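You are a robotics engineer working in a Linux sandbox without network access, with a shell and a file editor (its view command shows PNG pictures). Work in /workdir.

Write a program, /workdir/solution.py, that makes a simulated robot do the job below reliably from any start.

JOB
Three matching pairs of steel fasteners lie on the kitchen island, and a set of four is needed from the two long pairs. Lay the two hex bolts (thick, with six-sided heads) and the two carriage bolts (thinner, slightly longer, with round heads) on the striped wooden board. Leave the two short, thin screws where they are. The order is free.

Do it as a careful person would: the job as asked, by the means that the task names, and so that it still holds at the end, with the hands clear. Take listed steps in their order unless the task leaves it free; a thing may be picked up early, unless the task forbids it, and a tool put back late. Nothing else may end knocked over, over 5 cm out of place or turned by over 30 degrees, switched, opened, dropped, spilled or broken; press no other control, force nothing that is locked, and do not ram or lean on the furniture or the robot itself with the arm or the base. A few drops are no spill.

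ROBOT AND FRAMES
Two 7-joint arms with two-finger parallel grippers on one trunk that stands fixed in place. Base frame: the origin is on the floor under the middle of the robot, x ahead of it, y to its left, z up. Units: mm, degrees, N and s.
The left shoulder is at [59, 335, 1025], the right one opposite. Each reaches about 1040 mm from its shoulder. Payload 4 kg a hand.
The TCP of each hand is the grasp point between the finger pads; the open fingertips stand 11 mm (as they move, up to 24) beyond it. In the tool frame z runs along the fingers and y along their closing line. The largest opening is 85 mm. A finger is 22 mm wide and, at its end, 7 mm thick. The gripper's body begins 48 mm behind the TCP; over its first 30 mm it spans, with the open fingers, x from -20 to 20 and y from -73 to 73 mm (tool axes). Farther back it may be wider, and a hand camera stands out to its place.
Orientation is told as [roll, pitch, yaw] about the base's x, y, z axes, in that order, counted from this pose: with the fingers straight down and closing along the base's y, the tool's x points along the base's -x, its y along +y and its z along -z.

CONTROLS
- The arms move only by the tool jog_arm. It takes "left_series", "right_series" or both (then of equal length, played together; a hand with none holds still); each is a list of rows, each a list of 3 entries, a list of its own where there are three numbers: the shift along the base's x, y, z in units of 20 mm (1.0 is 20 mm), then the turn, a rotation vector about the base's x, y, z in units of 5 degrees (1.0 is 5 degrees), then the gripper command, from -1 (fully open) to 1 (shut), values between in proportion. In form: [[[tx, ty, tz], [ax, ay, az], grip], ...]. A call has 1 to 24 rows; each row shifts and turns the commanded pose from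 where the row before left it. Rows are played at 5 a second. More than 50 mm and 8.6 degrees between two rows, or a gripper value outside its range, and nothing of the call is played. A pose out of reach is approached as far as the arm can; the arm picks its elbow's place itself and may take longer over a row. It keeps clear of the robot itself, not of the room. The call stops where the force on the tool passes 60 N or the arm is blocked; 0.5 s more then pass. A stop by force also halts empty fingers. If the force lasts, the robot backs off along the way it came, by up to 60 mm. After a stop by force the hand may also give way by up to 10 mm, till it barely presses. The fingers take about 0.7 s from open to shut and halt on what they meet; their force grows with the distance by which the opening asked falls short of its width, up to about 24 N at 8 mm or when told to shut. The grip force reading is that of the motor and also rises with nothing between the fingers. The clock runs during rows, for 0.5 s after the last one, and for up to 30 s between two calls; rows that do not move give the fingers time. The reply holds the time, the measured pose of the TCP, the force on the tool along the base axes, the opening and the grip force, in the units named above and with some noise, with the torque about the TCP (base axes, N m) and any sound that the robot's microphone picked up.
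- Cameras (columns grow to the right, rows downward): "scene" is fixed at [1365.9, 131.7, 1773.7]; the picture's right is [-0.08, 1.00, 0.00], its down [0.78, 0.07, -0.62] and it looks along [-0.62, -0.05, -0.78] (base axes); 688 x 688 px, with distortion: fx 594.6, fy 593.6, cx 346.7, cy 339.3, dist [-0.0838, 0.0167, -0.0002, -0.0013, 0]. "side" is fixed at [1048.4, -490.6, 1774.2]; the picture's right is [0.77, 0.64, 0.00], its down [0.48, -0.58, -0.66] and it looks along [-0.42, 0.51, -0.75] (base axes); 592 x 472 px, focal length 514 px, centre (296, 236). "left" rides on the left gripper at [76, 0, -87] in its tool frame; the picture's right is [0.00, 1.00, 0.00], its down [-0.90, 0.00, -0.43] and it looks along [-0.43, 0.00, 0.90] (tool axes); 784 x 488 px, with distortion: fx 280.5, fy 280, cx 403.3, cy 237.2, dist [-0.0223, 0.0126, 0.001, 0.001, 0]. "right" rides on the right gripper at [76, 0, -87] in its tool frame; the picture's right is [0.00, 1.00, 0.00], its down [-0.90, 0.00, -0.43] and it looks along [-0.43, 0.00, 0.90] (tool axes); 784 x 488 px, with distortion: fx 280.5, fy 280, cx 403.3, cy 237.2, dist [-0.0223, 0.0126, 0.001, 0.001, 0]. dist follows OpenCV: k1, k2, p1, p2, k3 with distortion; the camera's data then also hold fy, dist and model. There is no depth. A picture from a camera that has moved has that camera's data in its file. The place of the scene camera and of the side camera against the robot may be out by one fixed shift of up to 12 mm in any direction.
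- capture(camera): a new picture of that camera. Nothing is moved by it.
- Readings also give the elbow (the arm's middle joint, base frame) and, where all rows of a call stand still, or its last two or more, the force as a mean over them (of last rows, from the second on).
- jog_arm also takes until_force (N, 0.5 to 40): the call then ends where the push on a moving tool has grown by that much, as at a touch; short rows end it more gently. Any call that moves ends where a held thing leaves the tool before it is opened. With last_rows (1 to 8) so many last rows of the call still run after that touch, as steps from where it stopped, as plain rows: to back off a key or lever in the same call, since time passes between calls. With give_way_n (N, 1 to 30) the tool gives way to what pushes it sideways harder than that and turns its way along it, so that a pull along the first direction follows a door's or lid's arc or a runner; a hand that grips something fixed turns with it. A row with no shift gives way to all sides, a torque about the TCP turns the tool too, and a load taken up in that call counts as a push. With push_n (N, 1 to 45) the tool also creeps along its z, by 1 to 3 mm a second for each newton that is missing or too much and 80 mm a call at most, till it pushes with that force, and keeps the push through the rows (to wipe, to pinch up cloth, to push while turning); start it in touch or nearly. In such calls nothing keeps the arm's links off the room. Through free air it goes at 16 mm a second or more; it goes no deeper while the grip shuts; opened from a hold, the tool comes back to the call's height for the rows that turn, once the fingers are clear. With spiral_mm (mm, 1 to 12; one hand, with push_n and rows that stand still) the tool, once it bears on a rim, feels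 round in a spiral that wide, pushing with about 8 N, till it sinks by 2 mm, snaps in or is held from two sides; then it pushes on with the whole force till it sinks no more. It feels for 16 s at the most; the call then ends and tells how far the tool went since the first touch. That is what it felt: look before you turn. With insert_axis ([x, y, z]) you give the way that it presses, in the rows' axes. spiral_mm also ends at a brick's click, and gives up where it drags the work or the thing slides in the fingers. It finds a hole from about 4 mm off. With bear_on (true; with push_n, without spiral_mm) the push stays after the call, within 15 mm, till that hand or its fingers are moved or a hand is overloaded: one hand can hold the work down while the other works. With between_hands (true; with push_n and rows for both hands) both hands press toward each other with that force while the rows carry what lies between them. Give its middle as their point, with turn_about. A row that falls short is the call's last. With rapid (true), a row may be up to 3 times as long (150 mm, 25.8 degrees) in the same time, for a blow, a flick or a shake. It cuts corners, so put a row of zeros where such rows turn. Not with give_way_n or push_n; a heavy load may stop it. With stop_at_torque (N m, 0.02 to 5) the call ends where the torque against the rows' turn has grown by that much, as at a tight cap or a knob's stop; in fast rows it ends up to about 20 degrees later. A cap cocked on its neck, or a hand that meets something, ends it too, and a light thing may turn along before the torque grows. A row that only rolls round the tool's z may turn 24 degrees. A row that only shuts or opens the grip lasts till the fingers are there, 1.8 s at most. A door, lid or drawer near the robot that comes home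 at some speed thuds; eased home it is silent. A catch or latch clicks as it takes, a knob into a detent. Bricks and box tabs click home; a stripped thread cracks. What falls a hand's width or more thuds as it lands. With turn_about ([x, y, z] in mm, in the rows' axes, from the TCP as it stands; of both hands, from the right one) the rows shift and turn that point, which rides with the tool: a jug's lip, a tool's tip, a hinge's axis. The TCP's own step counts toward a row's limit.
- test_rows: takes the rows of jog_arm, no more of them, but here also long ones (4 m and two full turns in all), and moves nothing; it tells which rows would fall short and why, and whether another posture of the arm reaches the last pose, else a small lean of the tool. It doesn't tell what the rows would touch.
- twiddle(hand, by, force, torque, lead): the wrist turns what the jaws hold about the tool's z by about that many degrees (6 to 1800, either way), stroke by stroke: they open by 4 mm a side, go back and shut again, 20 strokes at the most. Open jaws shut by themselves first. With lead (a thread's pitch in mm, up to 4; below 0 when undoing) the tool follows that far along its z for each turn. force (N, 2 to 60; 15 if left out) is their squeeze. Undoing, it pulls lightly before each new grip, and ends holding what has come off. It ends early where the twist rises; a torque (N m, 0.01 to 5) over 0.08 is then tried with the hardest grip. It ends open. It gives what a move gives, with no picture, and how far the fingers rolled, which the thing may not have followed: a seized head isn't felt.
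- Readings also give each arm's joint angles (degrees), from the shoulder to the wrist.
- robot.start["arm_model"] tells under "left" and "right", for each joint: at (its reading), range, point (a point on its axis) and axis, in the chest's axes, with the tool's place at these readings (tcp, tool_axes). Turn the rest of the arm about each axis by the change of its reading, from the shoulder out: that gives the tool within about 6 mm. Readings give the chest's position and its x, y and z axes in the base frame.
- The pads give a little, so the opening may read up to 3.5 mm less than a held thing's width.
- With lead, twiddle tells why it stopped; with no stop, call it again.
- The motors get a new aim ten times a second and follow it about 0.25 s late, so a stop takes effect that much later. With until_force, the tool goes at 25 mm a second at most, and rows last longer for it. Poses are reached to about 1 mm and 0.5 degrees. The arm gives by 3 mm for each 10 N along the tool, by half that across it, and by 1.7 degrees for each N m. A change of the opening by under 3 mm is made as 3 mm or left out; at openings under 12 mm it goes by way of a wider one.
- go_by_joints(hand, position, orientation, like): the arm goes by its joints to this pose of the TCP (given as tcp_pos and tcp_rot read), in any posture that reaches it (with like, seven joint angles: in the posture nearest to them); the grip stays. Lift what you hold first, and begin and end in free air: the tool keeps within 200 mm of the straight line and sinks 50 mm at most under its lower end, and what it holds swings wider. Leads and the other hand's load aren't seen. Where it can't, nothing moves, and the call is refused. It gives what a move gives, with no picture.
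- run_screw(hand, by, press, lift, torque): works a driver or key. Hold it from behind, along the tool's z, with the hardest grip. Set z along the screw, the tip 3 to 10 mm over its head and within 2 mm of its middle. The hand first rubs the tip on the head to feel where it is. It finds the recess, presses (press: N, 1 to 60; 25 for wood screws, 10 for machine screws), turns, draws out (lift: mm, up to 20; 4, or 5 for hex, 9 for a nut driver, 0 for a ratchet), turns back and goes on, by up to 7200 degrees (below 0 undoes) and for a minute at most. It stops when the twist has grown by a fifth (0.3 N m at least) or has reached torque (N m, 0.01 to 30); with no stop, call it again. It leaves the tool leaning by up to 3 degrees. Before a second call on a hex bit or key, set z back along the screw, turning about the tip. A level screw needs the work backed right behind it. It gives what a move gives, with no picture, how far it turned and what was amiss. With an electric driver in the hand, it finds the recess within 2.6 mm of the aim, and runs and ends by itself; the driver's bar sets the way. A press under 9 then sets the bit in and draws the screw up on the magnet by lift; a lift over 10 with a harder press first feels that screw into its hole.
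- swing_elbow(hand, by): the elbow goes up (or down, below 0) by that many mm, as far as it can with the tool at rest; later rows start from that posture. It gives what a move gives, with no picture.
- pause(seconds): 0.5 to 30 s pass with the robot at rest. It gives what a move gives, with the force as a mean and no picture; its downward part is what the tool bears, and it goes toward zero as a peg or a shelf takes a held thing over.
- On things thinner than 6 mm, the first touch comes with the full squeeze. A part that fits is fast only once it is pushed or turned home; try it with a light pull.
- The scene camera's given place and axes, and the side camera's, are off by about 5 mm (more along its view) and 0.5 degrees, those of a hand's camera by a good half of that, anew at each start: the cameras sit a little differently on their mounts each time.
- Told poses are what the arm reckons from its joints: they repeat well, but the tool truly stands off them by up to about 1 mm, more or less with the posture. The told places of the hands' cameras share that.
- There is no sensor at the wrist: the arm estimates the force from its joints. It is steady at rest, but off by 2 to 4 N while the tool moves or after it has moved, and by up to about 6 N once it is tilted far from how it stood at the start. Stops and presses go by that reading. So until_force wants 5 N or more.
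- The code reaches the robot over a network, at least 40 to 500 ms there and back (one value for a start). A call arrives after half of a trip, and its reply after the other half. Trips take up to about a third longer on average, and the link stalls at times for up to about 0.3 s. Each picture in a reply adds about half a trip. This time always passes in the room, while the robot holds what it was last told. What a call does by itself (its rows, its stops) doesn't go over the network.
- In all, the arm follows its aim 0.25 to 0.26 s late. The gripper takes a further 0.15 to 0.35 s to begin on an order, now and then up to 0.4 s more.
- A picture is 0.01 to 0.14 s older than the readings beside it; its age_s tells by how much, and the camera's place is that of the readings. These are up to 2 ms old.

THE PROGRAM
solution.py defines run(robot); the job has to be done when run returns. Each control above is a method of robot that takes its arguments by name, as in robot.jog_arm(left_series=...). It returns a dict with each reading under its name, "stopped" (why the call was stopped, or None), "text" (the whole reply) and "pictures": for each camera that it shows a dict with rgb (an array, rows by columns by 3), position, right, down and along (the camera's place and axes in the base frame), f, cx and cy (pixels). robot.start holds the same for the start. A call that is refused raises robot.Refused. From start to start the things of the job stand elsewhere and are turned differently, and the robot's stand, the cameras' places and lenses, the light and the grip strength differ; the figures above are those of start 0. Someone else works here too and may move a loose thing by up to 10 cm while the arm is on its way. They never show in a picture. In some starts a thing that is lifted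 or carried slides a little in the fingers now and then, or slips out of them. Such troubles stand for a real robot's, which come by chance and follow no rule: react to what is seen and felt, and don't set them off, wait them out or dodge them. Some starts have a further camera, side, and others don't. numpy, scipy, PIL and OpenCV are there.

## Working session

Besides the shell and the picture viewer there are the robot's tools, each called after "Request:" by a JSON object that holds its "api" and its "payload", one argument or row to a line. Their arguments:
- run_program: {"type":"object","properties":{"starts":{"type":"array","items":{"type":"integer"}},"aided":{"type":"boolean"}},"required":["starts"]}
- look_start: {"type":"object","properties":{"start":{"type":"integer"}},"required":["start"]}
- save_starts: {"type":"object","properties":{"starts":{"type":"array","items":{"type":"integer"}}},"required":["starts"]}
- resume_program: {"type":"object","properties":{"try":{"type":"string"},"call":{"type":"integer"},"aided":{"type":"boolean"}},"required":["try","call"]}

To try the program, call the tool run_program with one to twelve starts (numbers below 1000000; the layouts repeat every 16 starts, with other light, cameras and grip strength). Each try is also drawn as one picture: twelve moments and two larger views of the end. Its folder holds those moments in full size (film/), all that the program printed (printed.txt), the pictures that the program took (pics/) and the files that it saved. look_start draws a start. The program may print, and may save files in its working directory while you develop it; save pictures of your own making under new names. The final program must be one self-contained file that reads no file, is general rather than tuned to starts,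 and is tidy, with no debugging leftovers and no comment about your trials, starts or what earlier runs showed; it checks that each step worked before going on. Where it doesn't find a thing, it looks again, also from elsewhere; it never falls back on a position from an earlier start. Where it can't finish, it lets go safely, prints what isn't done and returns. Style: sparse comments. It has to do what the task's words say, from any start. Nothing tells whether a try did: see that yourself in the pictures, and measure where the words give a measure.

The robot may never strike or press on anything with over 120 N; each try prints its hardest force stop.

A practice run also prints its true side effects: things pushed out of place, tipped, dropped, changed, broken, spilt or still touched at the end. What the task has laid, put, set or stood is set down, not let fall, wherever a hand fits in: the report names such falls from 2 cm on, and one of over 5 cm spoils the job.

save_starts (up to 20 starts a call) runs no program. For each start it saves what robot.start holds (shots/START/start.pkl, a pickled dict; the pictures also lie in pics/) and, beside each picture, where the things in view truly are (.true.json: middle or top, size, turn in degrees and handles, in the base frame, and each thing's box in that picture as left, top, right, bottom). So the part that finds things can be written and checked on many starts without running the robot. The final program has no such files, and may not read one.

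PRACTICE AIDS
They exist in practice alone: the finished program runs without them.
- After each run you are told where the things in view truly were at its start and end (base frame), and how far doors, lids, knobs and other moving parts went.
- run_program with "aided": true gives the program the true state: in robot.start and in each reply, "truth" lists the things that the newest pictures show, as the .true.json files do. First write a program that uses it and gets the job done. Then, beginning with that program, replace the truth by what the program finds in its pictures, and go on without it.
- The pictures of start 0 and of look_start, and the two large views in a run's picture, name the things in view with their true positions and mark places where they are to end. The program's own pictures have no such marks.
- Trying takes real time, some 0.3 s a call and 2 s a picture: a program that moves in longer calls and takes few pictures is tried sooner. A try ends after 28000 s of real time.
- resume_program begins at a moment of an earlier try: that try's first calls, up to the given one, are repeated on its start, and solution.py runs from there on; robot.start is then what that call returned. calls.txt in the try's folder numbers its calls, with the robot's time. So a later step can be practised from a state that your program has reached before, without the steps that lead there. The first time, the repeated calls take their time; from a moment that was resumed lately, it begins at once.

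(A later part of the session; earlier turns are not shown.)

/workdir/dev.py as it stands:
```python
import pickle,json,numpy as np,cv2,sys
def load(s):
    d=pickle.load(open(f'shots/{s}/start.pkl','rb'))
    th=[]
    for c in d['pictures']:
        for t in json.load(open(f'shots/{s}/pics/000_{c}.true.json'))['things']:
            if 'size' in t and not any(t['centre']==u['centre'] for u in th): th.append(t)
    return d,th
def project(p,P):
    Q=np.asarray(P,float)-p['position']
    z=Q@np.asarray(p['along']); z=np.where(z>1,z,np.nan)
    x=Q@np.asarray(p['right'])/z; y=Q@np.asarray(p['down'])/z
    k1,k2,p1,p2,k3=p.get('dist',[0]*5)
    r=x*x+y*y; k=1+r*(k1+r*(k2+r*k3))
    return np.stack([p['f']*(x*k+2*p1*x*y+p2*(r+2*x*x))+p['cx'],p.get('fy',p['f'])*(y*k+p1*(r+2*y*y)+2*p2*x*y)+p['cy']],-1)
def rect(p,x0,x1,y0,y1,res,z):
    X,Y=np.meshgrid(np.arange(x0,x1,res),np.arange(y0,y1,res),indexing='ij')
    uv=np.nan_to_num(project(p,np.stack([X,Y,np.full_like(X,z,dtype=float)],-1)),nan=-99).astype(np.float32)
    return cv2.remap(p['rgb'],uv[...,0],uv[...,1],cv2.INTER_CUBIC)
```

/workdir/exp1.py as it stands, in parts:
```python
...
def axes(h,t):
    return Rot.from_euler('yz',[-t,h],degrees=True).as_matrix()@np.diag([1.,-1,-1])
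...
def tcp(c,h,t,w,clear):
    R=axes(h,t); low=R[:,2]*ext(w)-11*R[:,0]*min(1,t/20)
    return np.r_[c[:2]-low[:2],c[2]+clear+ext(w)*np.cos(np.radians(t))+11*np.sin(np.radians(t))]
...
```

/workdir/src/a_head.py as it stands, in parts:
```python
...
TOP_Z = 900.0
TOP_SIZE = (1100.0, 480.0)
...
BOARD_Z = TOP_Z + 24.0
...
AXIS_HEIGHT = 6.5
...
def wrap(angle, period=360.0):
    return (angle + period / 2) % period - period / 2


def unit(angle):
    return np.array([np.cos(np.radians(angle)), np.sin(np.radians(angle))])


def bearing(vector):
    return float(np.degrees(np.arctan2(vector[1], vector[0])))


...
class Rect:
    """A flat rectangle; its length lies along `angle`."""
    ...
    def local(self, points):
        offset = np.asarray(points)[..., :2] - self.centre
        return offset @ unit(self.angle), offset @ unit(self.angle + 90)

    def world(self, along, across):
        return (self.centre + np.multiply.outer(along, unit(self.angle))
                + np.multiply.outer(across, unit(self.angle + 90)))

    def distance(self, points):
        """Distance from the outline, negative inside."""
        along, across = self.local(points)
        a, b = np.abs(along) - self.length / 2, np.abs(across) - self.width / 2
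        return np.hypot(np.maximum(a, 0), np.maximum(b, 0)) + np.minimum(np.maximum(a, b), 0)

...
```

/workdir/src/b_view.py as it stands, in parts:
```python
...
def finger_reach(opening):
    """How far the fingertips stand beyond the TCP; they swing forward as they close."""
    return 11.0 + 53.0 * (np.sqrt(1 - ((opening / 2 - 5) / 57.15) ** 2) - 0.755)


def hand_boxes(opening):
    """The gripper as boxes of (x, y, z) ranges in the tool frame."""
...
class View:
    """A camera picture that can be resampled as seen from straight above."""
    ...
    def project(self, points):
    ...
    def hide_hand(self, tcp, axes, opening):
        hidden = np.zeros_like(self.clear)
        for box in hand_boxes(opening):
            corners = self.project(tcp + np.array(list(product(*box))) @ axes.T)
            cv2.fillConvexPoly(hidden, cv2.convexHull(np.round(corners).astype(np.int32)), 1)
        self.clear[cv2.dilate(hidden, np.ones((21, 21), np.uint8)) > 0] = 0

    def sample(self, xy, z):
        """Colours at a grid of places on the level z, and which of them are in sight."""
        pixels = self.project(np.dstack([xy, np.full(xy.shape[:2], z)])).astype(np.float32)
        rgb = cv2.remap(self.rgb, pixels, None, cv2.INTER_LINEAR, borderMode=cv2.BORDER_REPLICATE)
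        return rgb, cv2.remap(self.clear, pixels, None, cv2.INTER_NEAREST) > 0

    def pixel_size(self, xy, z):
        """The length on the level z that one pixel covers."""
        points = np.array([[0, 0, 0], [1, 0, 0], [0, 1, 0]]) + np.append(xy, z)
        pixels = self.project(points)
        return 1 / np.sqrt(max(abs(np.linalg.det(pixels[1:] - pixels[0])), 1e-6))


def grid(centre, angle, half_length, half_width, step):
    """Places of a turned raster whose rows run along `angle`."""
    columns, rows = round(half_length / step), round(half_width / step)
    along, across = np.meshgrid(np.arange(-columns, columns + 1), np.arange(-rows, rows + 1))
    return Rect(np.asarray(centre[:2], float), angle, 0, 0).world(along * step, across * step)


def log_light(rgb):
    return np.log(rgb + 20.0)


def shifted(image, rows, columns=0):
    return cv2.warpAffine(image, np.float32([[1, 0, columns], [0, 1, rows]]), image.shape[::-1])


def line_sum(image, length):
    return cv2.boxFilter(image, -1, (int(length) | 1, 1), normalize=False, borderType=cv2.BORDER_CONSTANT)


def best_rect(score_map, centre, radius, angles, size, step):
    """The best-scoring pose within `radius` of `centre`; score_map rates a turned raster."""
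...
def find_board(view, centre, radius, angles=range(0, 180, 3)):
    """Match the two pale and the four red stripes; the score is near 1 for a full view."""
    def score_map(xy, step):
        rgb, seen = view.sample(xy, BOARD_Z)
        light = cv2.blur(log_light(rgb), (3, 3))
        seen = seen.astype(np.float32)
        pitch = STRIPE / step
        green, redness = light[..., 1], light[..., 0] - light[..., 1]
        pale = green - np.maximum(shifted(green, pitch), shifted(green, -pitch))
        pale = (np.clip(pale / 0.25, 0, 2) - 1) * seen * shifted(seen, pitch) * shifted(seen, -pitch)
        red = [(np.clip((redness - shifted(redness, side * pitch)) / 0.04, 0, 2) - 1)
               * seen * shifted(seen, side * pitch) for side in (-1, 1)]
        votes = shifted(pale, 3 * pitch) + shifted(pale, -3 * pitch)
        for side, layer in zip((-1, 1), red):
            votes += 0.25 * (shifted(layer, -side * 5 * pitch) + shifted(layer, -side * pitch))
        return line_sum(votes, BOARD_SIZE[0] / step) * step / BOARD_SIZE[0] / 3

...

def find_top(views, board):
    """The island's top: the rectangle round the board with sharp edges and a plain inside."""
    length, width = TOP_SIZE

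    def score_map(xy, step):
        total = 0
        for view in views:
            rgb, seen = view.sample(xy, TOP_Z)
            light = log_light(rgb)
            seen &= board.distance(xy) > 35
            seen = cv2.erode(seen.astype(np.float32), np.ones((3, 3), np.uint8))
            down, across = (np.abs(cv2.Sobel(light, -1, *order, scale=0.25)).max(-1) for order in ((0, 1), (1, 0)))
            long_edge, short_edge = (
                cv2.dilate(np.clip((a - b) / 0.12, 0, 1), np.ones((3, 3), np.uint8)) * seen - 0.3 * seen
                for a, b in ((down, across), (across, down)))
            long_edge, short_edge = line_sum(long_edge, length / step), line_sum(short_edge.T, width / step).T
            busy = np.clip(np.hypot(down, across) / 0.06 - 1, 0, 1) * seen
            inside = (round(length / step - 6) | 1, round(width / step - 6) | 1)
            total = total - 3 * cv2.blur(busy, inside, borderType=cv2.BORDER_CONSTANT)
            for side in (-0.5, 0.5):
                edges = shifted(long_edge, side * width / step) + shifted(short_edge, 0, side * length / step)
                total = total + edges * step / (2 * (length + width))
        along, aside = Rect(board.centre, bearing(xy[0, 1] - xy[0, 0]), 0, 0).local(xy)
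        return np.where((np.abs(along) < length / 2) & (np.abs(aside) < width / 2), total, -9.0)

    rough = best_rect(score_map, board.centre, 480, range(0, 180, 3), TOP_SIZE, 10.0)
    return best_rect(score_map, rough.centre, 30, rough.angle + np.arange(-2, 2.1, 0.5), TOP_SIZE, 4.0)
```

View /workdir/m0.png

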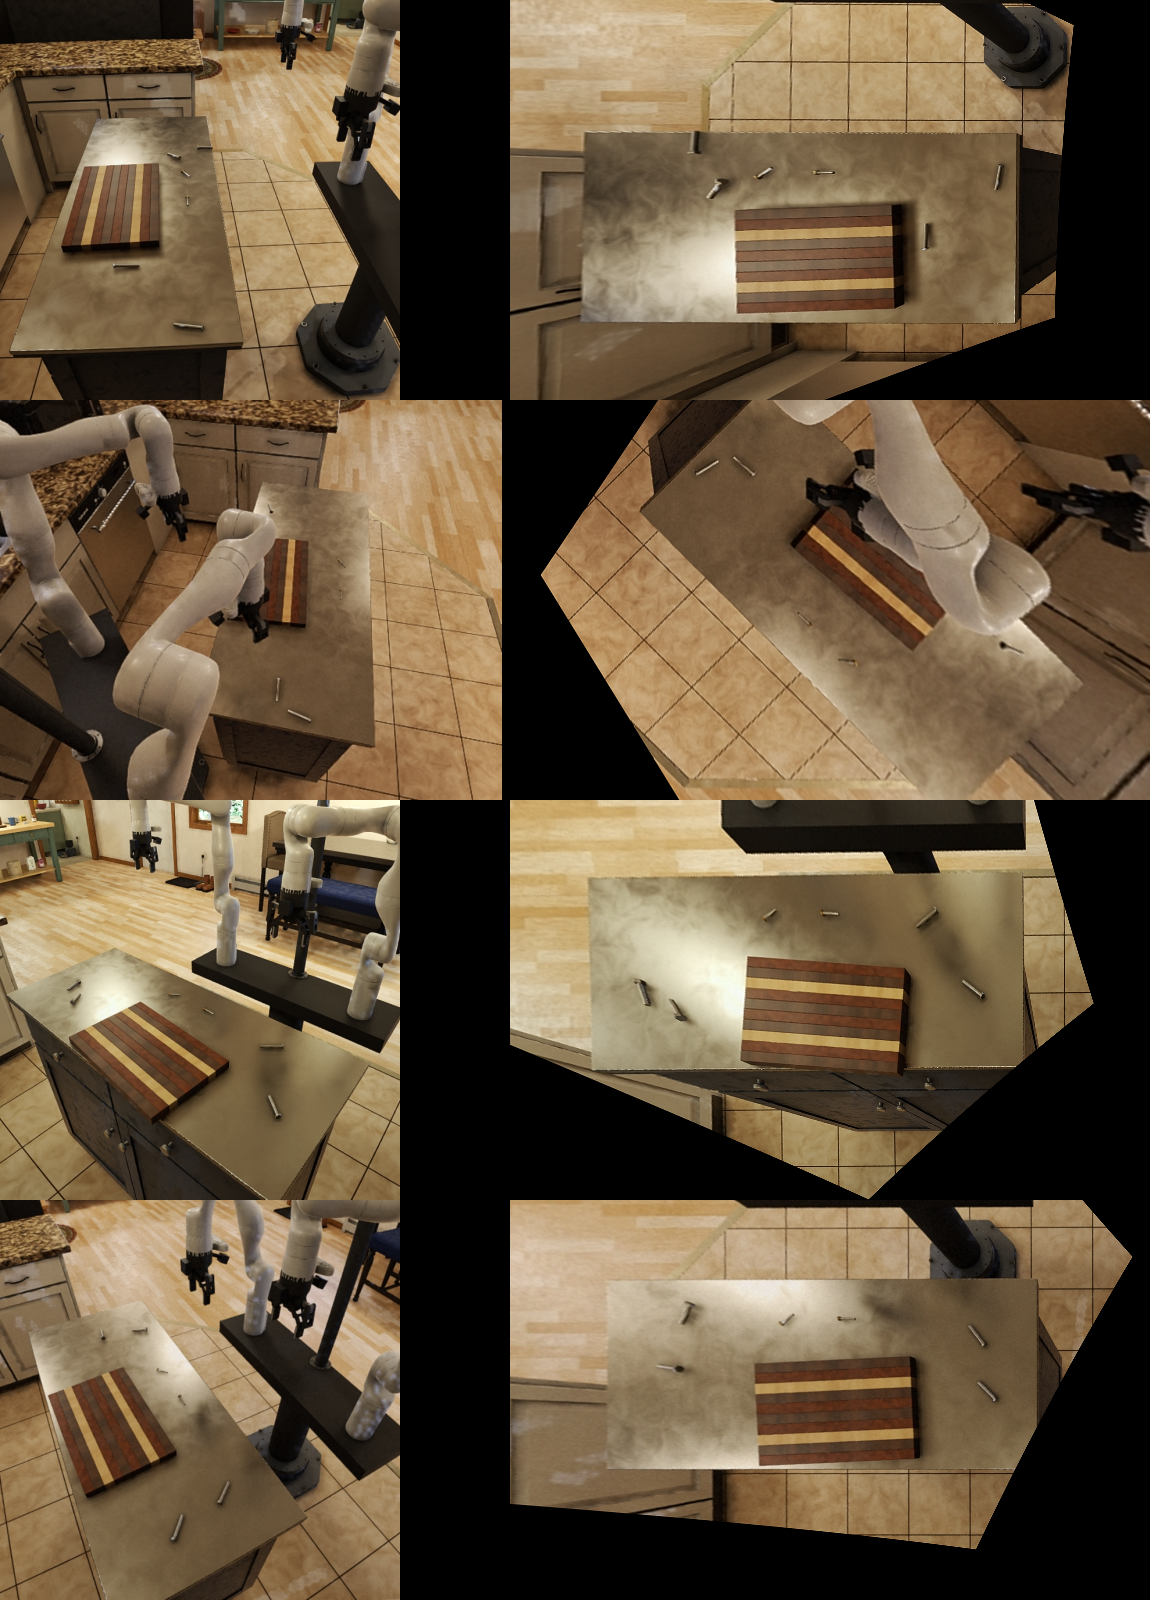

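```bash
cd /workdir; python3 - <<'E'
s=open('src/b_view.py').read()
s=s.replace('''    def sample(self, xy, z):''','''    def hide_limbs(self, joints, radius=75.0):
        for start, end in zip(joints, joints[1:]):
            for point in np.linspace(start, end, 12):
                depth = (point - self.position) @ self.axes[2]
                if depth > 2 * radius:
                    centre = tuple(int(c) for c in self.project(point))
                    cv2.circle(self.clear, centre, int(self.camera["f"] * radius / depth), 0, -1)

    def sample(self, xy, z):''')
s=s.replace("pale = (np.clip(pale / 0.25, 0, 2) - 1) * seen","pale = (np.clip(pale / 0.3, 0, 1.5) - 0.5) * seen")
a=s.index('def find_top')
s=s[:a]+'''def find_top(views, board):
    """The island's top: the rectangle round the board with steps at its edges and a plain inside."""
    length, width = TOP_SIZE
    half, fine = 1300.0, 4.0
    xy = grid(board.centre, 0, half, half, fine)
    layers = []
    for view in views:
        rgb, seen = view.sample(xy, TOP_Z)
        light = log_light(rgb)
        seen = cv2.erode((seen & (board.distance(xy) > 30)).astype(np.float32), np.ones((5, 5), np.uint8))
        light = np.dstack([light[..., 1], 3 * (light[..., 0] - light[..., 1]), 2 * (light[..., 1] - light[..., 2])])
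        detail = np.abs(cv2.GaussianBlur(light[..., 0], (0, 0), 0.7) - cv2.GaussianBlur(light[..., 0], (0, 0), 2))
        plain = (1 - 2 * cv2.dilate(np.clip(detail / 0.02 - 0.5, 0, 1), np.ones((5, 5), np.uint8))) * seen
        layers.append((np.dstack([cv2.GaussianBlur(light, (0, 0), 1), seen]), plain))

    def edge_votes(layer, step):
        gap = round(8 / step)
        ahead, behind = np.roll(layer, gap, 0), np.roll(layer, -gap, 0)
        jump = cv2.blur((ahead - behind)[..., :3], (round(70 / step) | 1, 1))
        return (np.clip(np.linalg.norm(jump, axis=-1) / 0.25, 0, 1) - 0.2) * layer[..., 3]

    def score_map(places, step):
        pixels = ((places - xy[0, 0]) / fine).astype(np.float32)
        total = 0
        for layer, plain in layers:
            layer, plain = (cv2.remap(image, pixels, None, cv2.INTER_LINEAR) for image in (layer, plain))
            long_edge = line_sum(edge_votes(layer, step), length / step)
            short_edge = line_sum(edge_votes(layer.transpose(1, 0, 2).copy(), step), width / step).T
            inside = (round((length - 40) / step) | 1, round((width - 40) / step) | 1)
            total = total + 0.7 * cv2.blur(plain, inside, borderType=cv2.BORDER_CONSTANT)
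            for side in (-0.5, 0.5):
                edges = shifted(long_edge, side * width / step) + shifted(short_edge, 0, side * length / step)
                total = total + edges * step / (2 * (length + width))
        along, aside = Rect(board.centre, bearing(places[0, 1] - places[0, 0]), 0, 0).local(places)
        return np.where((np.abs(along) < length / 2) & (np.abs(aside) < width / 2), total, -9.0)

    rough = best_rect(score_map, board.centre, 480, range(0, 180, 2), TOP_SIZE, 8.0)
    return best_rect(score_map, rough.centre, 30, rough.angle + np.arange(-2, 2.1, 0.5), TOP_SIZE, fine)


'''
open('src/b_view.py','w').write(s)
E
cat src/a_head.py src/b_view.py > lib.py
cat > t_board.py <<'E'
from dev import load
from lib import *
import time,sys,pickle
def fixedview(d,c):
    v=View(d['pictures'][c])
    for h,y in (('left',335),('right',-335)):
        p=np.array(d[h+'_tcp_pos']); v.hide_limbs([np.array([59,y,1025.]),np.array(d[h+'_elbow']),p+[0,0,309.5],p+[0,0,30]])
    return v
if __name__=='__main__':
  res={}
  for s in range(32):
    d,th=load(s); b=[t for t in th if t['name'][0]=='s'][0]; o=f'{s:2d}'
    for c in ('scene','side'):
        v=fixedview(d,c); t=time.time()
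        B=find_board(v,(500,0),950); t1=time.time()
        T=find_top([v],B); res[s,c]=(B,T)
        o+=f" | {B.score:.2f} {np.linalg.norm(B.centre-b['centre'][:2]):.0f} top {T.score:.2f} {np.round(T.centre)} {T.angle}"
    print(o)
  print(round(t1-t,1), round(time.time()-t1,1)); pickle.dump(res,open('bt.pkl','wb'))
E
python3 t_board.py
```

```text
 0 | 0.78 11 top 0.67 [859. -74.] 90.5 | 0.78 11 top 0.61 [868. -69.] 90.0
 1 | 0.79 13 top 0.55 [773. -23.] 90.5 | 0.77 2 top 0.84 [758. -21.] 89.5
 2 | 0.79 2 top 0.73 [709. -21.] 90.5 | 0.81 4 top 0.62 [711. -12.] 90.0
 3 | 0.79 11 top 0.39 [753. -49.] 90.5 | 0.76 4 top 0.57 [738. -65.] 89.0
 4 | 0.78 8 top 0.72 [731. -36.] 90.0 | 0.76 10 top 0.54 [727. -29.] 90.0
 5 | 0.82 16 top 0.71 [ 676. -132.] 89.5 | 0.74 1 top 0.45 [ 696. -126.] 90.0
 6 | 0.79 2 top 0.99 [737. -68.] 90.0 | 0.78 4 top 0.45 [742. -62.] 90.0
 7 | 0.81 19 top 0.84 [722.  12.] 90.0 | 0.80 11 top 0.68 [724.  36.] 90.0
 8 | 0.80 19 top 0.65 [746. -81.] 90.0 | 0.79 5 top 0.78 [723. -71.] 90.0
 9 | 0.80 6 top 0.94 [696. -68.] 90.0 | 0.81 9 top 0.55 [707. -85.] 90.0
10 | 0.76 11 top 0.83 [723.   4.] 90.0 | 0.79 2 top 0.81 [737.  -6.] 90.5
11 | 0.79 11 top 0.53 [742. -12.] 90.0 | 0.79 3 top 0.76 [733. -23.] 90.0
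12 | 0.76 15 top 0.67 [ 746. -134.] 90.5 | 0.80 6 top 0.49 [ 724. -128.] 90.5
13 | 0.76 18 top 0.61 [801.  87.] 45.0 | 0.75 6 top 0.60 [800.  86.] 44.5
14 | 0.78 21 top 0.88 [483. 551.] 135.0 | 0.77 13 top 0.59 [483. 574.] 135.0
15 | 0.81 26 top 0.81 [739.   9.] 90.0 | 0.78 4 top 0.43 [728. -18.] 90.0
16 | 0.64 3 top 0.47 [871. -71.] 90.0 | 0.73 13 top 0.56 [871. -89.] 90.0
17 | 0.73 9 top 0.45 [749. -14.] 90.0 | 0.76 10 top 0.98 [751. -12.] 90.0
18 | 0.79 7 top 0.68 [707. -17.] 90.0 | 0.77 13 top 0.80 [714. -10.] 90.5
19 | 0.78 10 top 0.66 [729. -52.] 91.0 | 0.75 24 top 0.70 [729. -34.] 90.0
20 | 0.78 6 top 0.59 [738. -31.] 90.0 | 0.79 7 top 0.48 [742. -21.] 90.0
21 | 0.79 4 top 0.58 [ 690. -128.] 89.0 | 0.69 5 top 0.18 [ 691. -355.] 90.0
22 | 0.81 8 top 0.84 [730. -59.] 89.0 | 0.82 14 top 0.34 [746. -90.] 89.5
23 | 0.75 5 top 0.99 [734.  26.] 90.5 | 0.76 10 top 0.71 [724.  30.] 91.0
24 | 0.72 7 top 0.56 [723. -71.] 90.0 | 0.72 14 top 0.70 [734. -66.] 90.0
25 | 0.79 4 top 0.72 [710. -76.] 89.0 | 0.78 7 top 0.46 [712. -73.] 90.5
26 | 0.76 7 top 0.90 [747.  -7.] 91.0 | 0.77 2 top 0.84 [739.  -6.] 90.0
27 | 0.78 6 top 0.42 [739. -39.] 90.0 | 0.80 8 top 0.44 [741. -25.] 90.0
28 | 0.78 2 top 0.96 [ 724. -126.] 90.0 | 0.78 14 top 0.79 [ 716. -106.] 90.0
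29 | 0.72 2 top 0.66 [802.  73.] 46.0 | 0.11 22 top 0.15 [665. 537.] 77.5
30 | 0.77 19 top 0.68 [492. 587.] 134.5 | 0.72 10 top 0.29 [477. 588.] 135.5
31 | 0.76 8 top 0.85 [736. -18.] 90.0 | 0.77 1 top 0.77 [730. -22.] 89.5
1.0 0.7
```

```bash
cd /workdir; cat > src/c_fast.py <<'E'
def soft(image, sigma):
    return cv2.GaussianBlur(image, (0, 0), sigma)


def longest_run(gains, middle):
    """The stretch round index `middle` with the largest sum."""
    return (middle - int(np.argmax(np.cumsum(gains[middle::-1]))),
            middle + int(np.argmax(np.cumsum(gains[middle:]))))


def measure_bar(relief, centre, angle, blur):
    """Axis, ends and contrast of the bar at `centre`; None if it has no two ends in sight.

    relief(xy) gives the brightness at a raster of places and which of them are in sight.
    """
    step = max(0.5, blur / 1.5)

    def slopes(centre, angle, half_length):
        light, seen = relief(grid(centre, angle, half_length, 20, step))
        seen = cv2.erode(seen.astype(np.uint8), np.ones((round(4 * blur / step) | 1,) * 2, np.uint8))
        light = soft(light, blur / step)
        return np.gradient(light, step, axis=0) * seen, np.gradient(light, step, axis=1) * seen, seen > 0

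    offsets = np.arange(-round(20 / step), round(20 / step) + 1) * step
    half = 16.0
    for turns in (np.arange(-15, 16, 3), np.arange(-4, 5, 1), np.arange(-2, 2.1, 0.5)):
        window = np.exp(-(offsets / 10) ** 4)
        profiles = [slopes(centre, angle + turn, half)[0].mean(1) * window for turn in turns]
        best = int(np.argmax([np.sum(np.gradient(profile) ** 2) for profile in profiles]))
        angle += turns[best]
        strength = np.abs(profiles[best])
        share = np.cumsum(np.maximum(strength - 0.25 * strength.max(), 0)) + 1e-9
        sides = np.interp([0.08, 0.92], share / share[-1], offsets + step / 2)
        centre = centre + sides.mean() * unit(angle + 90)

        across, along, seen = slopes(centre, angle, 85)
        core, band = np.abs(offsets) <= 5, np.abs(offsets) <= 8.5
        edges = np.sqrt(np.mean(across[band] ** 2 + 0.3 * along[band] ** 2, axis=0))
        middle = len(edges) // 2
        level = np.median(edges[middle - round(half / step):middle + round(half / step)]) + 1e-6
        first, last = longest_run(np.minimum(edges / level, 1) - 0.42, middle)
        length = (last - first) * step - 1.5 * blur
        centre = centre + ((first + last) / 2 - middle) * step * unit(angle)
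        half = float(np.clip(length / 2 - 6, 10, 28))
    reach = round(3 / step)
    if first < reach or last + reach >= len(edges) or not seen[core, first - reach:last + reach + 1].all():
        return None
    flanks = np.abs(np.hypot(across, along)[np.abs(offsets) >= 14, first:last + 1])
    return Rect(centre, wrap(angle, 180), length, sides[1] - sides[0], float(level / (np.median(flanks) + 0.002)))


def find_bars(relief, area, blur, least):
    """Bar-shaped things in the rectangle `area`, the clearest first."""
    step = max(1.0, blur)
    xy = grid(area.centre, area.angle, area.length / 2, area.width / 2, step)
    light, seen = relief(xy)
    seen = cv2.erode(seen.astype(np.float32), np.ones((7, 7), np.uint8))
    light = soft(light, 1.0)
    xx, yy, xy_curve = (cv2.Sobel(light, -1, *order, scale=0.25) * seen for order in ((2, 0), (0, 2), (1, 1)))
    size = round(28 / step) | 1
    angles = np.arange(0, 180, 12)
    responses = []
    for angle in angles:
        c, s = unit(angle)
        line = np.zeros((size, size), np.float32)
        line[size // 2] = 1 / size
        line = cv2.warpAffine(line, cv2.getRotationMatrix2D((size // 2, size // 2), -float(angle), 1), (size, size))
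        curve = (s * s * xx + c * c * yy - 2 * s * c * xy_curve).astype(np.float32)
        response = soft(np.abs(cv2.filter2D(curve, -1, line)), 3 / step)
        beyond = [shifted(response, side * s * 58 / step, side * c * 58 / step) for side in (-1, 1)]
        responses.append(response - np.minimum(*beyond))
    response, direction = np.max(responses, 0), np.argmax(responses, 0)
    peaks = (response == ndimage.maximum_filter(response, round(15 / step))) & (response > least)
    bars = []
    for row, column in sorted(zip(*np.nonzero(peaks)), key=lambda peak: -response[peak])[:60]:
        if any(bar.distance(xy[row, column]) < 6 for bar in bars):
            continue
        bar = measure_bar(relief, xy[row, column], area.angle + angles[direction[row, column]], blur)
        if bar and 25 < bar.length < 95 and all(other.distance(bar.centre) > 3 for other in bars):
            bars.append(bar)
    return sorted(bars, key=lambda bar: -bar.score)


def off_board(view, board, xy, z, margin):
    """Which places on the level z the board doesn't hide."""
    free = np.ones(xy.shape[:2], bool)
    for height in np.linspace(TOP_Z, BOARD_Z, 3):
        part = (view.position[2] - height) / (view.position[2] - z)
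        free &= board.distance(view.position[:2] + (xy - view.position[:2]) * part) > margin
    return free


def bars_on_top(view, area, board, top=None):
    z = TOP_Z + AXIS_HEIGHT
    blur = float(np.clip(0.6 * view.pixel_size(area.centre, z), 0.6, 1.5))

    def relief(xy):
        rgb, seen = view.sample(xy, z)
        seen &= off_board(view, board, xy, z, 1.0)
        if top is not None:
            seen &= top.distance(xy) < 0
        return log_light(rgb.mean(-1)), seen

    return find_bars(relief, area, blur, 0.003)


E
cat src/a_head.py src/b_view.py src/c_fast.py > lib.py
cat > t_hand.py <<'E'
from lib import *
import pickle,time,sys
D=pickle.load(open('runs/003_start10/data.pkl','rb'))
def tool_of(p):
    A=np.array([p['right'],p['down'],p['along']]).T; a=np.radians(25.55)
    C=np.array([[0,1,0],[-np.cos(a),0,-np.sin(a)],[-np.sin(a),0,np.cos(a)]]).T
    R=A@C.T; return p['position']-R@[76.6,0,-86.8],R
ims=[]
for i,(tag,h,r) in enumerate(D):
    if tag not in('high','look','placed') and i not in (18,25): continue
    p=r['pictures'][h]; v=View(p); tcp,R=tool_of(p); v.hide_hand(tcp,R,85)
    th=r['truth']; th=th['things'] if isinstance(th,dict) else th
    board=Rect(np.array([810,65.]),92,380,250); t=time.time()
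    bars=bars_on_top(v,Rect(tcp[:2],0,400,400),board)
    print(i,tag,round(time.time()-t,2))
    im=p['rgb'].copy(); im[v.clear==0,2]+=60
    for b in bars:
        m=min([x for x in th if 'size' in x],key=lambda x:np.linalg.norm(b.centre-x['centre'][:2]))
        e=b.centre-m['centre'][:2]
        print('    ',m['name'][0] if np.linalg.norm(e)<15 else '?',np.round(e,1),round(wrap(b.angle-m['yaw']-90,180),1),'L',round(b.length,1),'W',round(b.width,1),'s',round(b.score,1))
        q=v.project(np.c_[b.world(np.array([-1,1,1,-1])*b.length/2,np.array([-1,-1,1,1])*6),[906.5]*4]); cv2.polylines(im,[np.int32(q)],True,(0,255,0))
    ims.append(cv2.resize(im,None,fx=.6,fy=.6,interpolation=cv2.INTER_AREA))
cv2.imwrite('m0.png',np.vstack([np.hstack(ims[i:i+3]) for i in (0,3,6)])[:,:,::-1])
E
python3 t_hand.py
```

```text
2 high 1.38
     h [0.5 0.9] 0.5 L 58.5 W 9.4 s 15.8
     h [0.7 1.4] -0.5 L 63.0 W 9.5 s 11.4
3 look 1.78
     h [2.  1.5] -0.5 L 68.1 W 11.5 s 13.3
     h [0.7 1.1] 0.0 L 59.6 W 9.6 s 13.2
8 placed 0.29
9 high 1.56
     h [-1.1 -0.6] -0.5 L 54.5 W 9.4 s 18.5
10 look 1.53
     h [-2.2 -0.1] -1.0 L 54.6 W 9.5 s 13.5
     ? [ 164.2 -129.2] -45.5 L 81.6 W 2.5 s 8.7
     ? [157.4 -68.7] -45.5 L 68.1 W 2.6 s 5.8
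     ? [157.7  51.9] -45.0 L 69.1 W 2.7 s 4.6
     ? [184.5 113.3] 78.0 L 58.1 W 6.9 s 3.8
15 placed 0.29
16 high 2.72
     c [ 3.8 -1.4] 0.0 L 63.1 W 8.1 s 16.6
     c [1.1 2.1] 0.5 L 68.1 W 9.7 s 12.6
     ? [-60.4 215.9] -3.0 L 52.1 W 5.8 s 8.7
     ? [-109.8  191.9] -82.0 L 38.6 W 4.2 s 8.4
17 look 2.56
     c [1.2 1.8] 0.5 L 68.6 W 9.6 s 21.7
     c [ 3.8 -4.7] 0.5 L 59.1 W 8.2 s 14.5
     ? [171.1 124.6] -83.0 L 58.1 W 3.1 s 8.2
     ? [65.9 80.9] 7.0 L 57.6 W 2.8 s 4.2
     ? [109.8  79.1] -85.0 L 91.6 W 2.9 s 3.9
18 low 1.58
     ? [-24.1 -49.8] 82.0 L 86.6 W 10.5 s 20.8
     c [-0.   2.2] 0.5 L 72.1 W 9.3 s 16.7
     c [-0.9 -0. ] -1.0 L 63.1 W 8.4 s 12.0
     ? [ 78.7 122.5] -64.0 L 48.1 W 3.2 s 9.6
22 placed 0.2
23 high 1.76
     c [ 3.4 -2.7] -0.5 L 63.1 W 7.6 s 16.7
     c [0.6 0.9] 0.5 L 63.1 W 9.8 s 11.6
24 look 2.75
     c [ 3.4 -0.1] 0.0 L 64.1 W 7.5 s 14.4
     ? [139.7  53.8] -64.5 L 58.1 W 5.8 s 6.2
25 low 2.07
     c [2.7 0.5] -0.5 L 63.1 W 7.5 s 11.8
     ? [100.7  10.6] -65.0 L 42.1 W 5.0 s 8.2
     ? [81.2 43.4] -65.0 L 62.1 W 1.4 s 8.1
     ? [100.5 -20. ] -85.5 L 72.1 W 2.6 s 2.8
     ? [ 100.2 -149.3] -85.5 L 73.1 W 2.6 s 2.8
     ? [ 106.  -106.1] -85.5 L 83.1 W 2.7 s 2.6
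     ? [ 85.2 -34. ] -65.0 L 71.1 W 2.6 s 2.4
29 placed 0.29
```

View /workdir/m0.png

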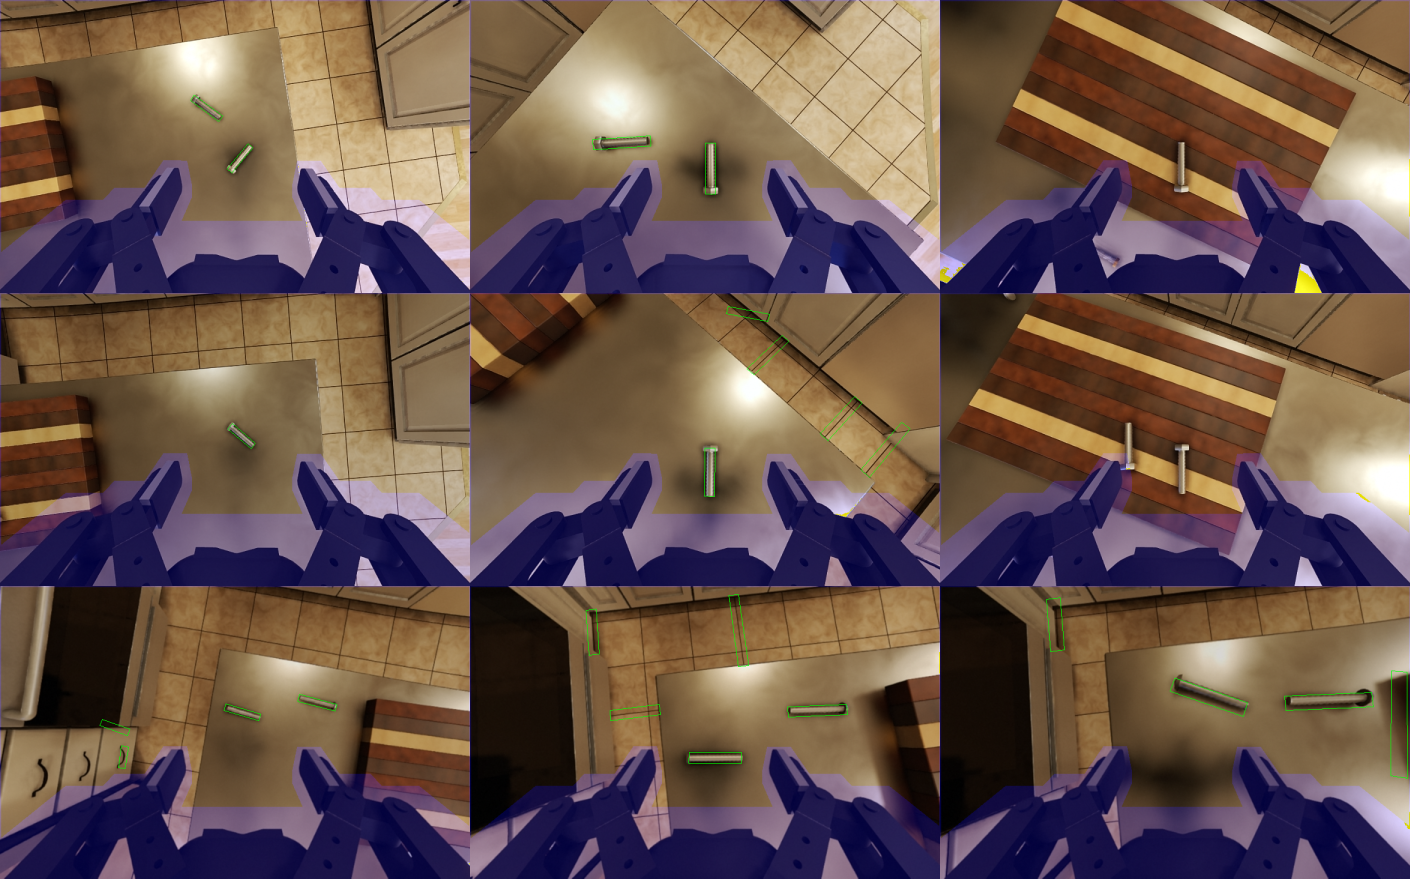

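```bash
cd /workdir; python3 - <<'E'
from dev import *
ims=[];cams=[]
for s in range(32):
    d,_=load(s)
    for h in ('left','right'): ims.append(d['pictures'][h]['rgb'])
def g(im): return cv2.GaussianBlur(np.log(im.mean(-1).astype(np.float32)+20),(0,0),1)
def e(im):
    a=g(im); return np.hypot(cv2.Sobel(a,-1,1,0),cv2.Sobel(a,-1,0,1))
ref=e(ims[0]); out=[]
for im in ims:
    o=[]
    for x0 in (215,495):
        r=cv2.matchTemplate(e(im)[255:430,x0-20:x0+115],ref[275:410,x0:x0+95],cv2.TM_CCOEFF_NORMED); y,x=np.unravel_index(r.argmax(),r.shape); o+=[x-20,y-20]
    out.append(o)
out=np.array(out,float); out-=np.median(out,0); print(np.round(out.std(0),1),out.min(0),out.max(0)); print((out[:,0]+out[:,2])/2); print((out[:,1]+out[:,3])/2);print(out[:,2]-out[:,0])
cv2.imwrite('m0.png',np.vstack([np.hstack([cv2.resize(ims[i][250:430,190:610],None,fx=1.5,fy=1.5,interpolation=cv2.INTER_CUBIC) for i in r]) for r in ((0,5),(27,28),(40,58))])[:,:,::-1])
E
```

```text
[5.5 4.4 4.6 6. ] [-10.5 -11.   -9.  -13. ] [11.5 10.  12.  20. ]
[-1.25  1.25  6.75 -3.25  3.25  0.75  8.25 -1.75 -5.25  2.25  1.75  1.75
  5.75 -3.75 -4.75  2.25  1.75 -1.25 -3.75 -4.25  1.75 -2.75 -7.75 -0.75
 -0.75 -1.75  9.25  1.25 -4.75 -0.25  5.75 -1.75  9.25  5.75 -4.75  2.75
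  0.75  0.25  2.25  5.25  4.25  6.25  2.75  8.25  5.25 -6.25  4.25 -0.25
 -1.75  4.75 -1.75  0.25 -5.75  0.75  1.25 -0.25  2.25 -8.25 -4.75 -8.75
 -7.75 -4.75 -3.25  0.75]
[  2.5   1.   -1.   -1.    2.   -1.5  -1.5  -2.    2.   -5.   -1.   -3.
   6.   -3.5   0.5   2.    1.   -0.5  -2.    1.5  -9.5  -2.    3.  -10.5
   4.5   4.5   0.   -6.   -2.  -11.    0.    2.5   0.    3.5   1.5   5.
   7.   -2.5   9.    1.    2.   -1.   -3.5  -5.    1.   -6.5  -9.5   6.5
  -7.5  13.5  -3.   -0.5  10.    6.5   5.    2.    0.5  -1.5   6.   -7.5
  -2.   -1.   -7.5   2.5]
[ 4.5  5.5 -3.5  6.5 -2.5 -1.5  1.5 -0.5 -1.5 -4.5 -1.5 -3.5  8.5 -6.5
 -0.5 -6.5  0.5  0.5 -4.5 10.5 -5.5 -2.5 -2.5 -2.5 -2.5  5.5 -4.5  5.5
 -0.5  0.5  2.5 -2.5 -2.5 12.5  3.5 -5.5 -3.5 -0.5  7.5 -4.5  5.5 -8.5
 -5.5 -6.5 -8.5  4.5 -0.5 10.5  1.5 -1.5 -2.5 -0.5  1.5  0.5 -4.5 -1.5
 -4.5  2.5 -6.5  3.5 -0.5  7.5  4.5 10.5]
```

View /workdir/m0.png

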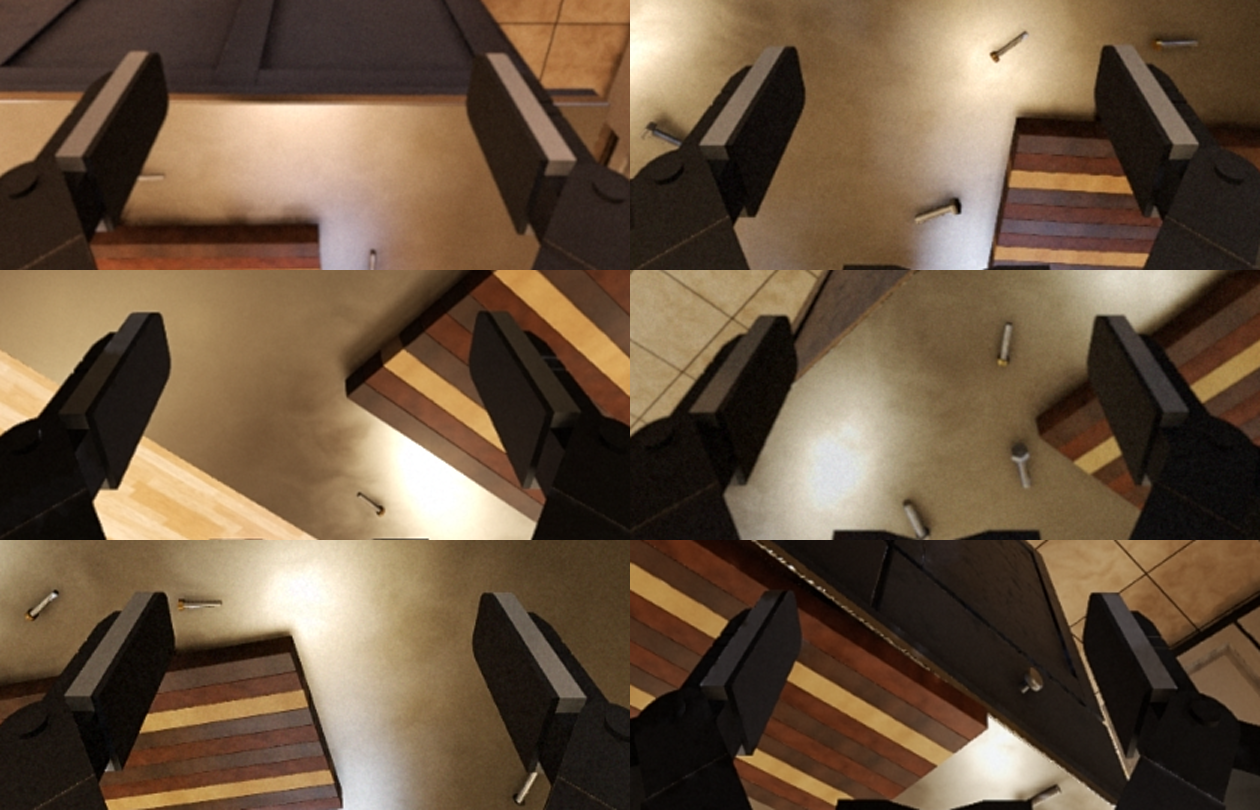

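```bash
cd /workdir; cat > src/d_cal.py <<'E'
def mount_error(view, tcp, axes, opening):
    """How far a hand camera sits off its told place (tool axes), from the edges of the finger pads."""
    tip, half = finger_reach(opening), opening / 2
    points, darker = [], []
    for side in (-1, 1):
        inner, outer = side * half, side * (half + 7)
        for start, end, inward in (((-11, inner, tip - 5), (-11, inner, tip - 28), (1, 0, 0)),
                                   ((11, inner, tip - 5), (11, inner, tip - 32), (-1, 0, 0)),
                                   ((8, inner, tip), (-8, inner, tip), (0, 0, -1)),
                                   ((11, inner + side, tip), (11, outer - side, tip), (0, 0, -1))):
            line = tcp + np.linspace(start, end, 8) @ axes.T
            pixels = view.project(line)
            normal = unit(bearing(pixels[-1] - pixels[0]) + 90)
            normal *= np.sign(normal @ (view.project(line[0] + axes @ inward) - pixels[0]))
            points.append(line)
            darker.append(np.tile(normal, (len(line), 1)))
    points, darker = np.vstack(points), np.vstack(darker)
    light = log_light(view.rgb.mean(-1))
    best = np.zeros(3)
    for reach, step, sigma in ((7.0, 0.7, 1.5), (1.2, 0.2, 1.0)):
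        steps = np.arange(-reach, reach + 0.01, step)
        shifts = best + np.array(list(product(steps, repeat=3)))
        pixels = view.project(points - (shifts @ axes.T)[:, None]).astype(np.float32)
        slopes = np.dstack(np.gradient(soft(light, sigma))[::-1])
        fall = -(cv2.remap(slopes, pixels, None, cv2.INTER_LINEAR) * darker).sum(-1)
        best = shifts[np.argmax((fall / (np.abs(fall) + 0.08)).mean(1))]
    return best


E
cat src/a_head.py src/b_view.py src/c_fast.py src/d_cal.py > lib.py
python3 - <<'E'
from dev import load
from lib import *
import pickle,time
R0=np.diag([-1.,1,-1]); out=[]; ims=[]
for s in range(32):
    d,_=load(s)
    for h in ('left','right'):
        v=View(d['pictures'][h]); tcp=np.array(d[h+'_tcp_pos']); R=Rotation.from_euler('xyz',d[h+'_tcp_rot'],degrees=True).as_matrix()@R0
        t=time.time(); e=mount_error(v,tcp,R,d[h+'_gripper_width']); out.append(e)
        if s in (0,13,14) :
            v.position+=R@e; im=cv2.resize(d['pictures'][h]['rgb'][260:420,200:600],None,fx=2,fy=2,interpolation=cv2.INTER_CUBIC)
            for b in hand_boxes(85.3)[1::3]:
                for q in v.project(tcp+np.array(list(product(*b)))@R.T): cv2.circle(im,tuple(np.int32((q-[200,260])*2+1)),2,(0,255,0),-1)
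            ims.append(im)
out=np.array(out); print(time.time()-t,out.mean(0),np.median(out,0),out.std(0),out.min(0),out.max(0)); print(np.round(out.T,1)[:,:24]); print((v.position-R@e-tcp)@R)
cv2.imwrite('m0.png',np.vstack([np.hstack(ims[i:i+2]) for i in (0,2,4)])[:,:,::-1])
D=pickle.load(open('runs/003_start10/data.pkl','rb'))
def tool_of(p):
    A=np.array([p['right'],p['down'],p['along']]).T; a=np.radians(25.55)
    C=np.array([[0,1,0],[-np.cos(a),0,-np.sin(a)],[-np.sin(a),0,np.cos(a)]]).T
    R=A@C.T; return p['position']-R@[76.4,0,-86.7],R
for i,(tag,h,r) in enumerate(D):
    if tag in('high','look','placed','park'):
        p=r['pictures'][h]; print(h,np.round(mount_error(View(p),*tool_of(p),85.3),1),end=';')
E
```

```text
0.05677628517150879 [-1.9640625  0.45       1.446875 ] [-2.    0.6   1.15] [1.92973178 1.77341479 3.05726434] [-6.8 -3.8 -4.8] [2.1 3.7 8.2]
[[-2.1 -3.3 -1.2 -3.1 -0.4 -1.6 -2.6 -2.1 -1.4 -3.2 -2.6 -2.8 -2.4  0.7
  -2.3  0.4 -1.4 -2.1 -0.9 -3.7 -3.3 -1.7 -0.2 -5.5]
 [ 0.5 -0.5 -2.3  1.4 -0.9 -0.2 -2.3  2.1  2.3 -1.2 -0.7 -1.2 -0.7  2.6
   3.   0.  -0.5  0.7  1.6  2.1  0.   1.7  3.5  0.4]
 [ 4.2  4.4 -1.9  4.7 -0.3  0.9  1.9  1.6  0.4 -0.5  1.8  0.5  5.6 -1.2
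   0.4 -1.4  2.6  1.  -1.7  6.8 -3.3 -0.4  0.  -0.8]]
[ 79.7  -1.5 -94.1]
left [-4.  -0.2 -4.9];right [-2.4  1.9  1.3];right [-2.3  1.7  0.2];right [-2.1  1.7  0. ];right [-2.3  1.7 -0.2];right [-2.1  1.7  0. ];right [-2.1  1.7  0. ];right [-2.2  1.7  0.2];left [-2.6  0.2 -0.8];left [-1.7 -0.4 -2.3];left [-3.2 -0.2 -4. ];left [-3.5 -0.4 -3.5];left [-3.5 -0.3 -3.5];left [-3.5 -0.4 -4. ];
```

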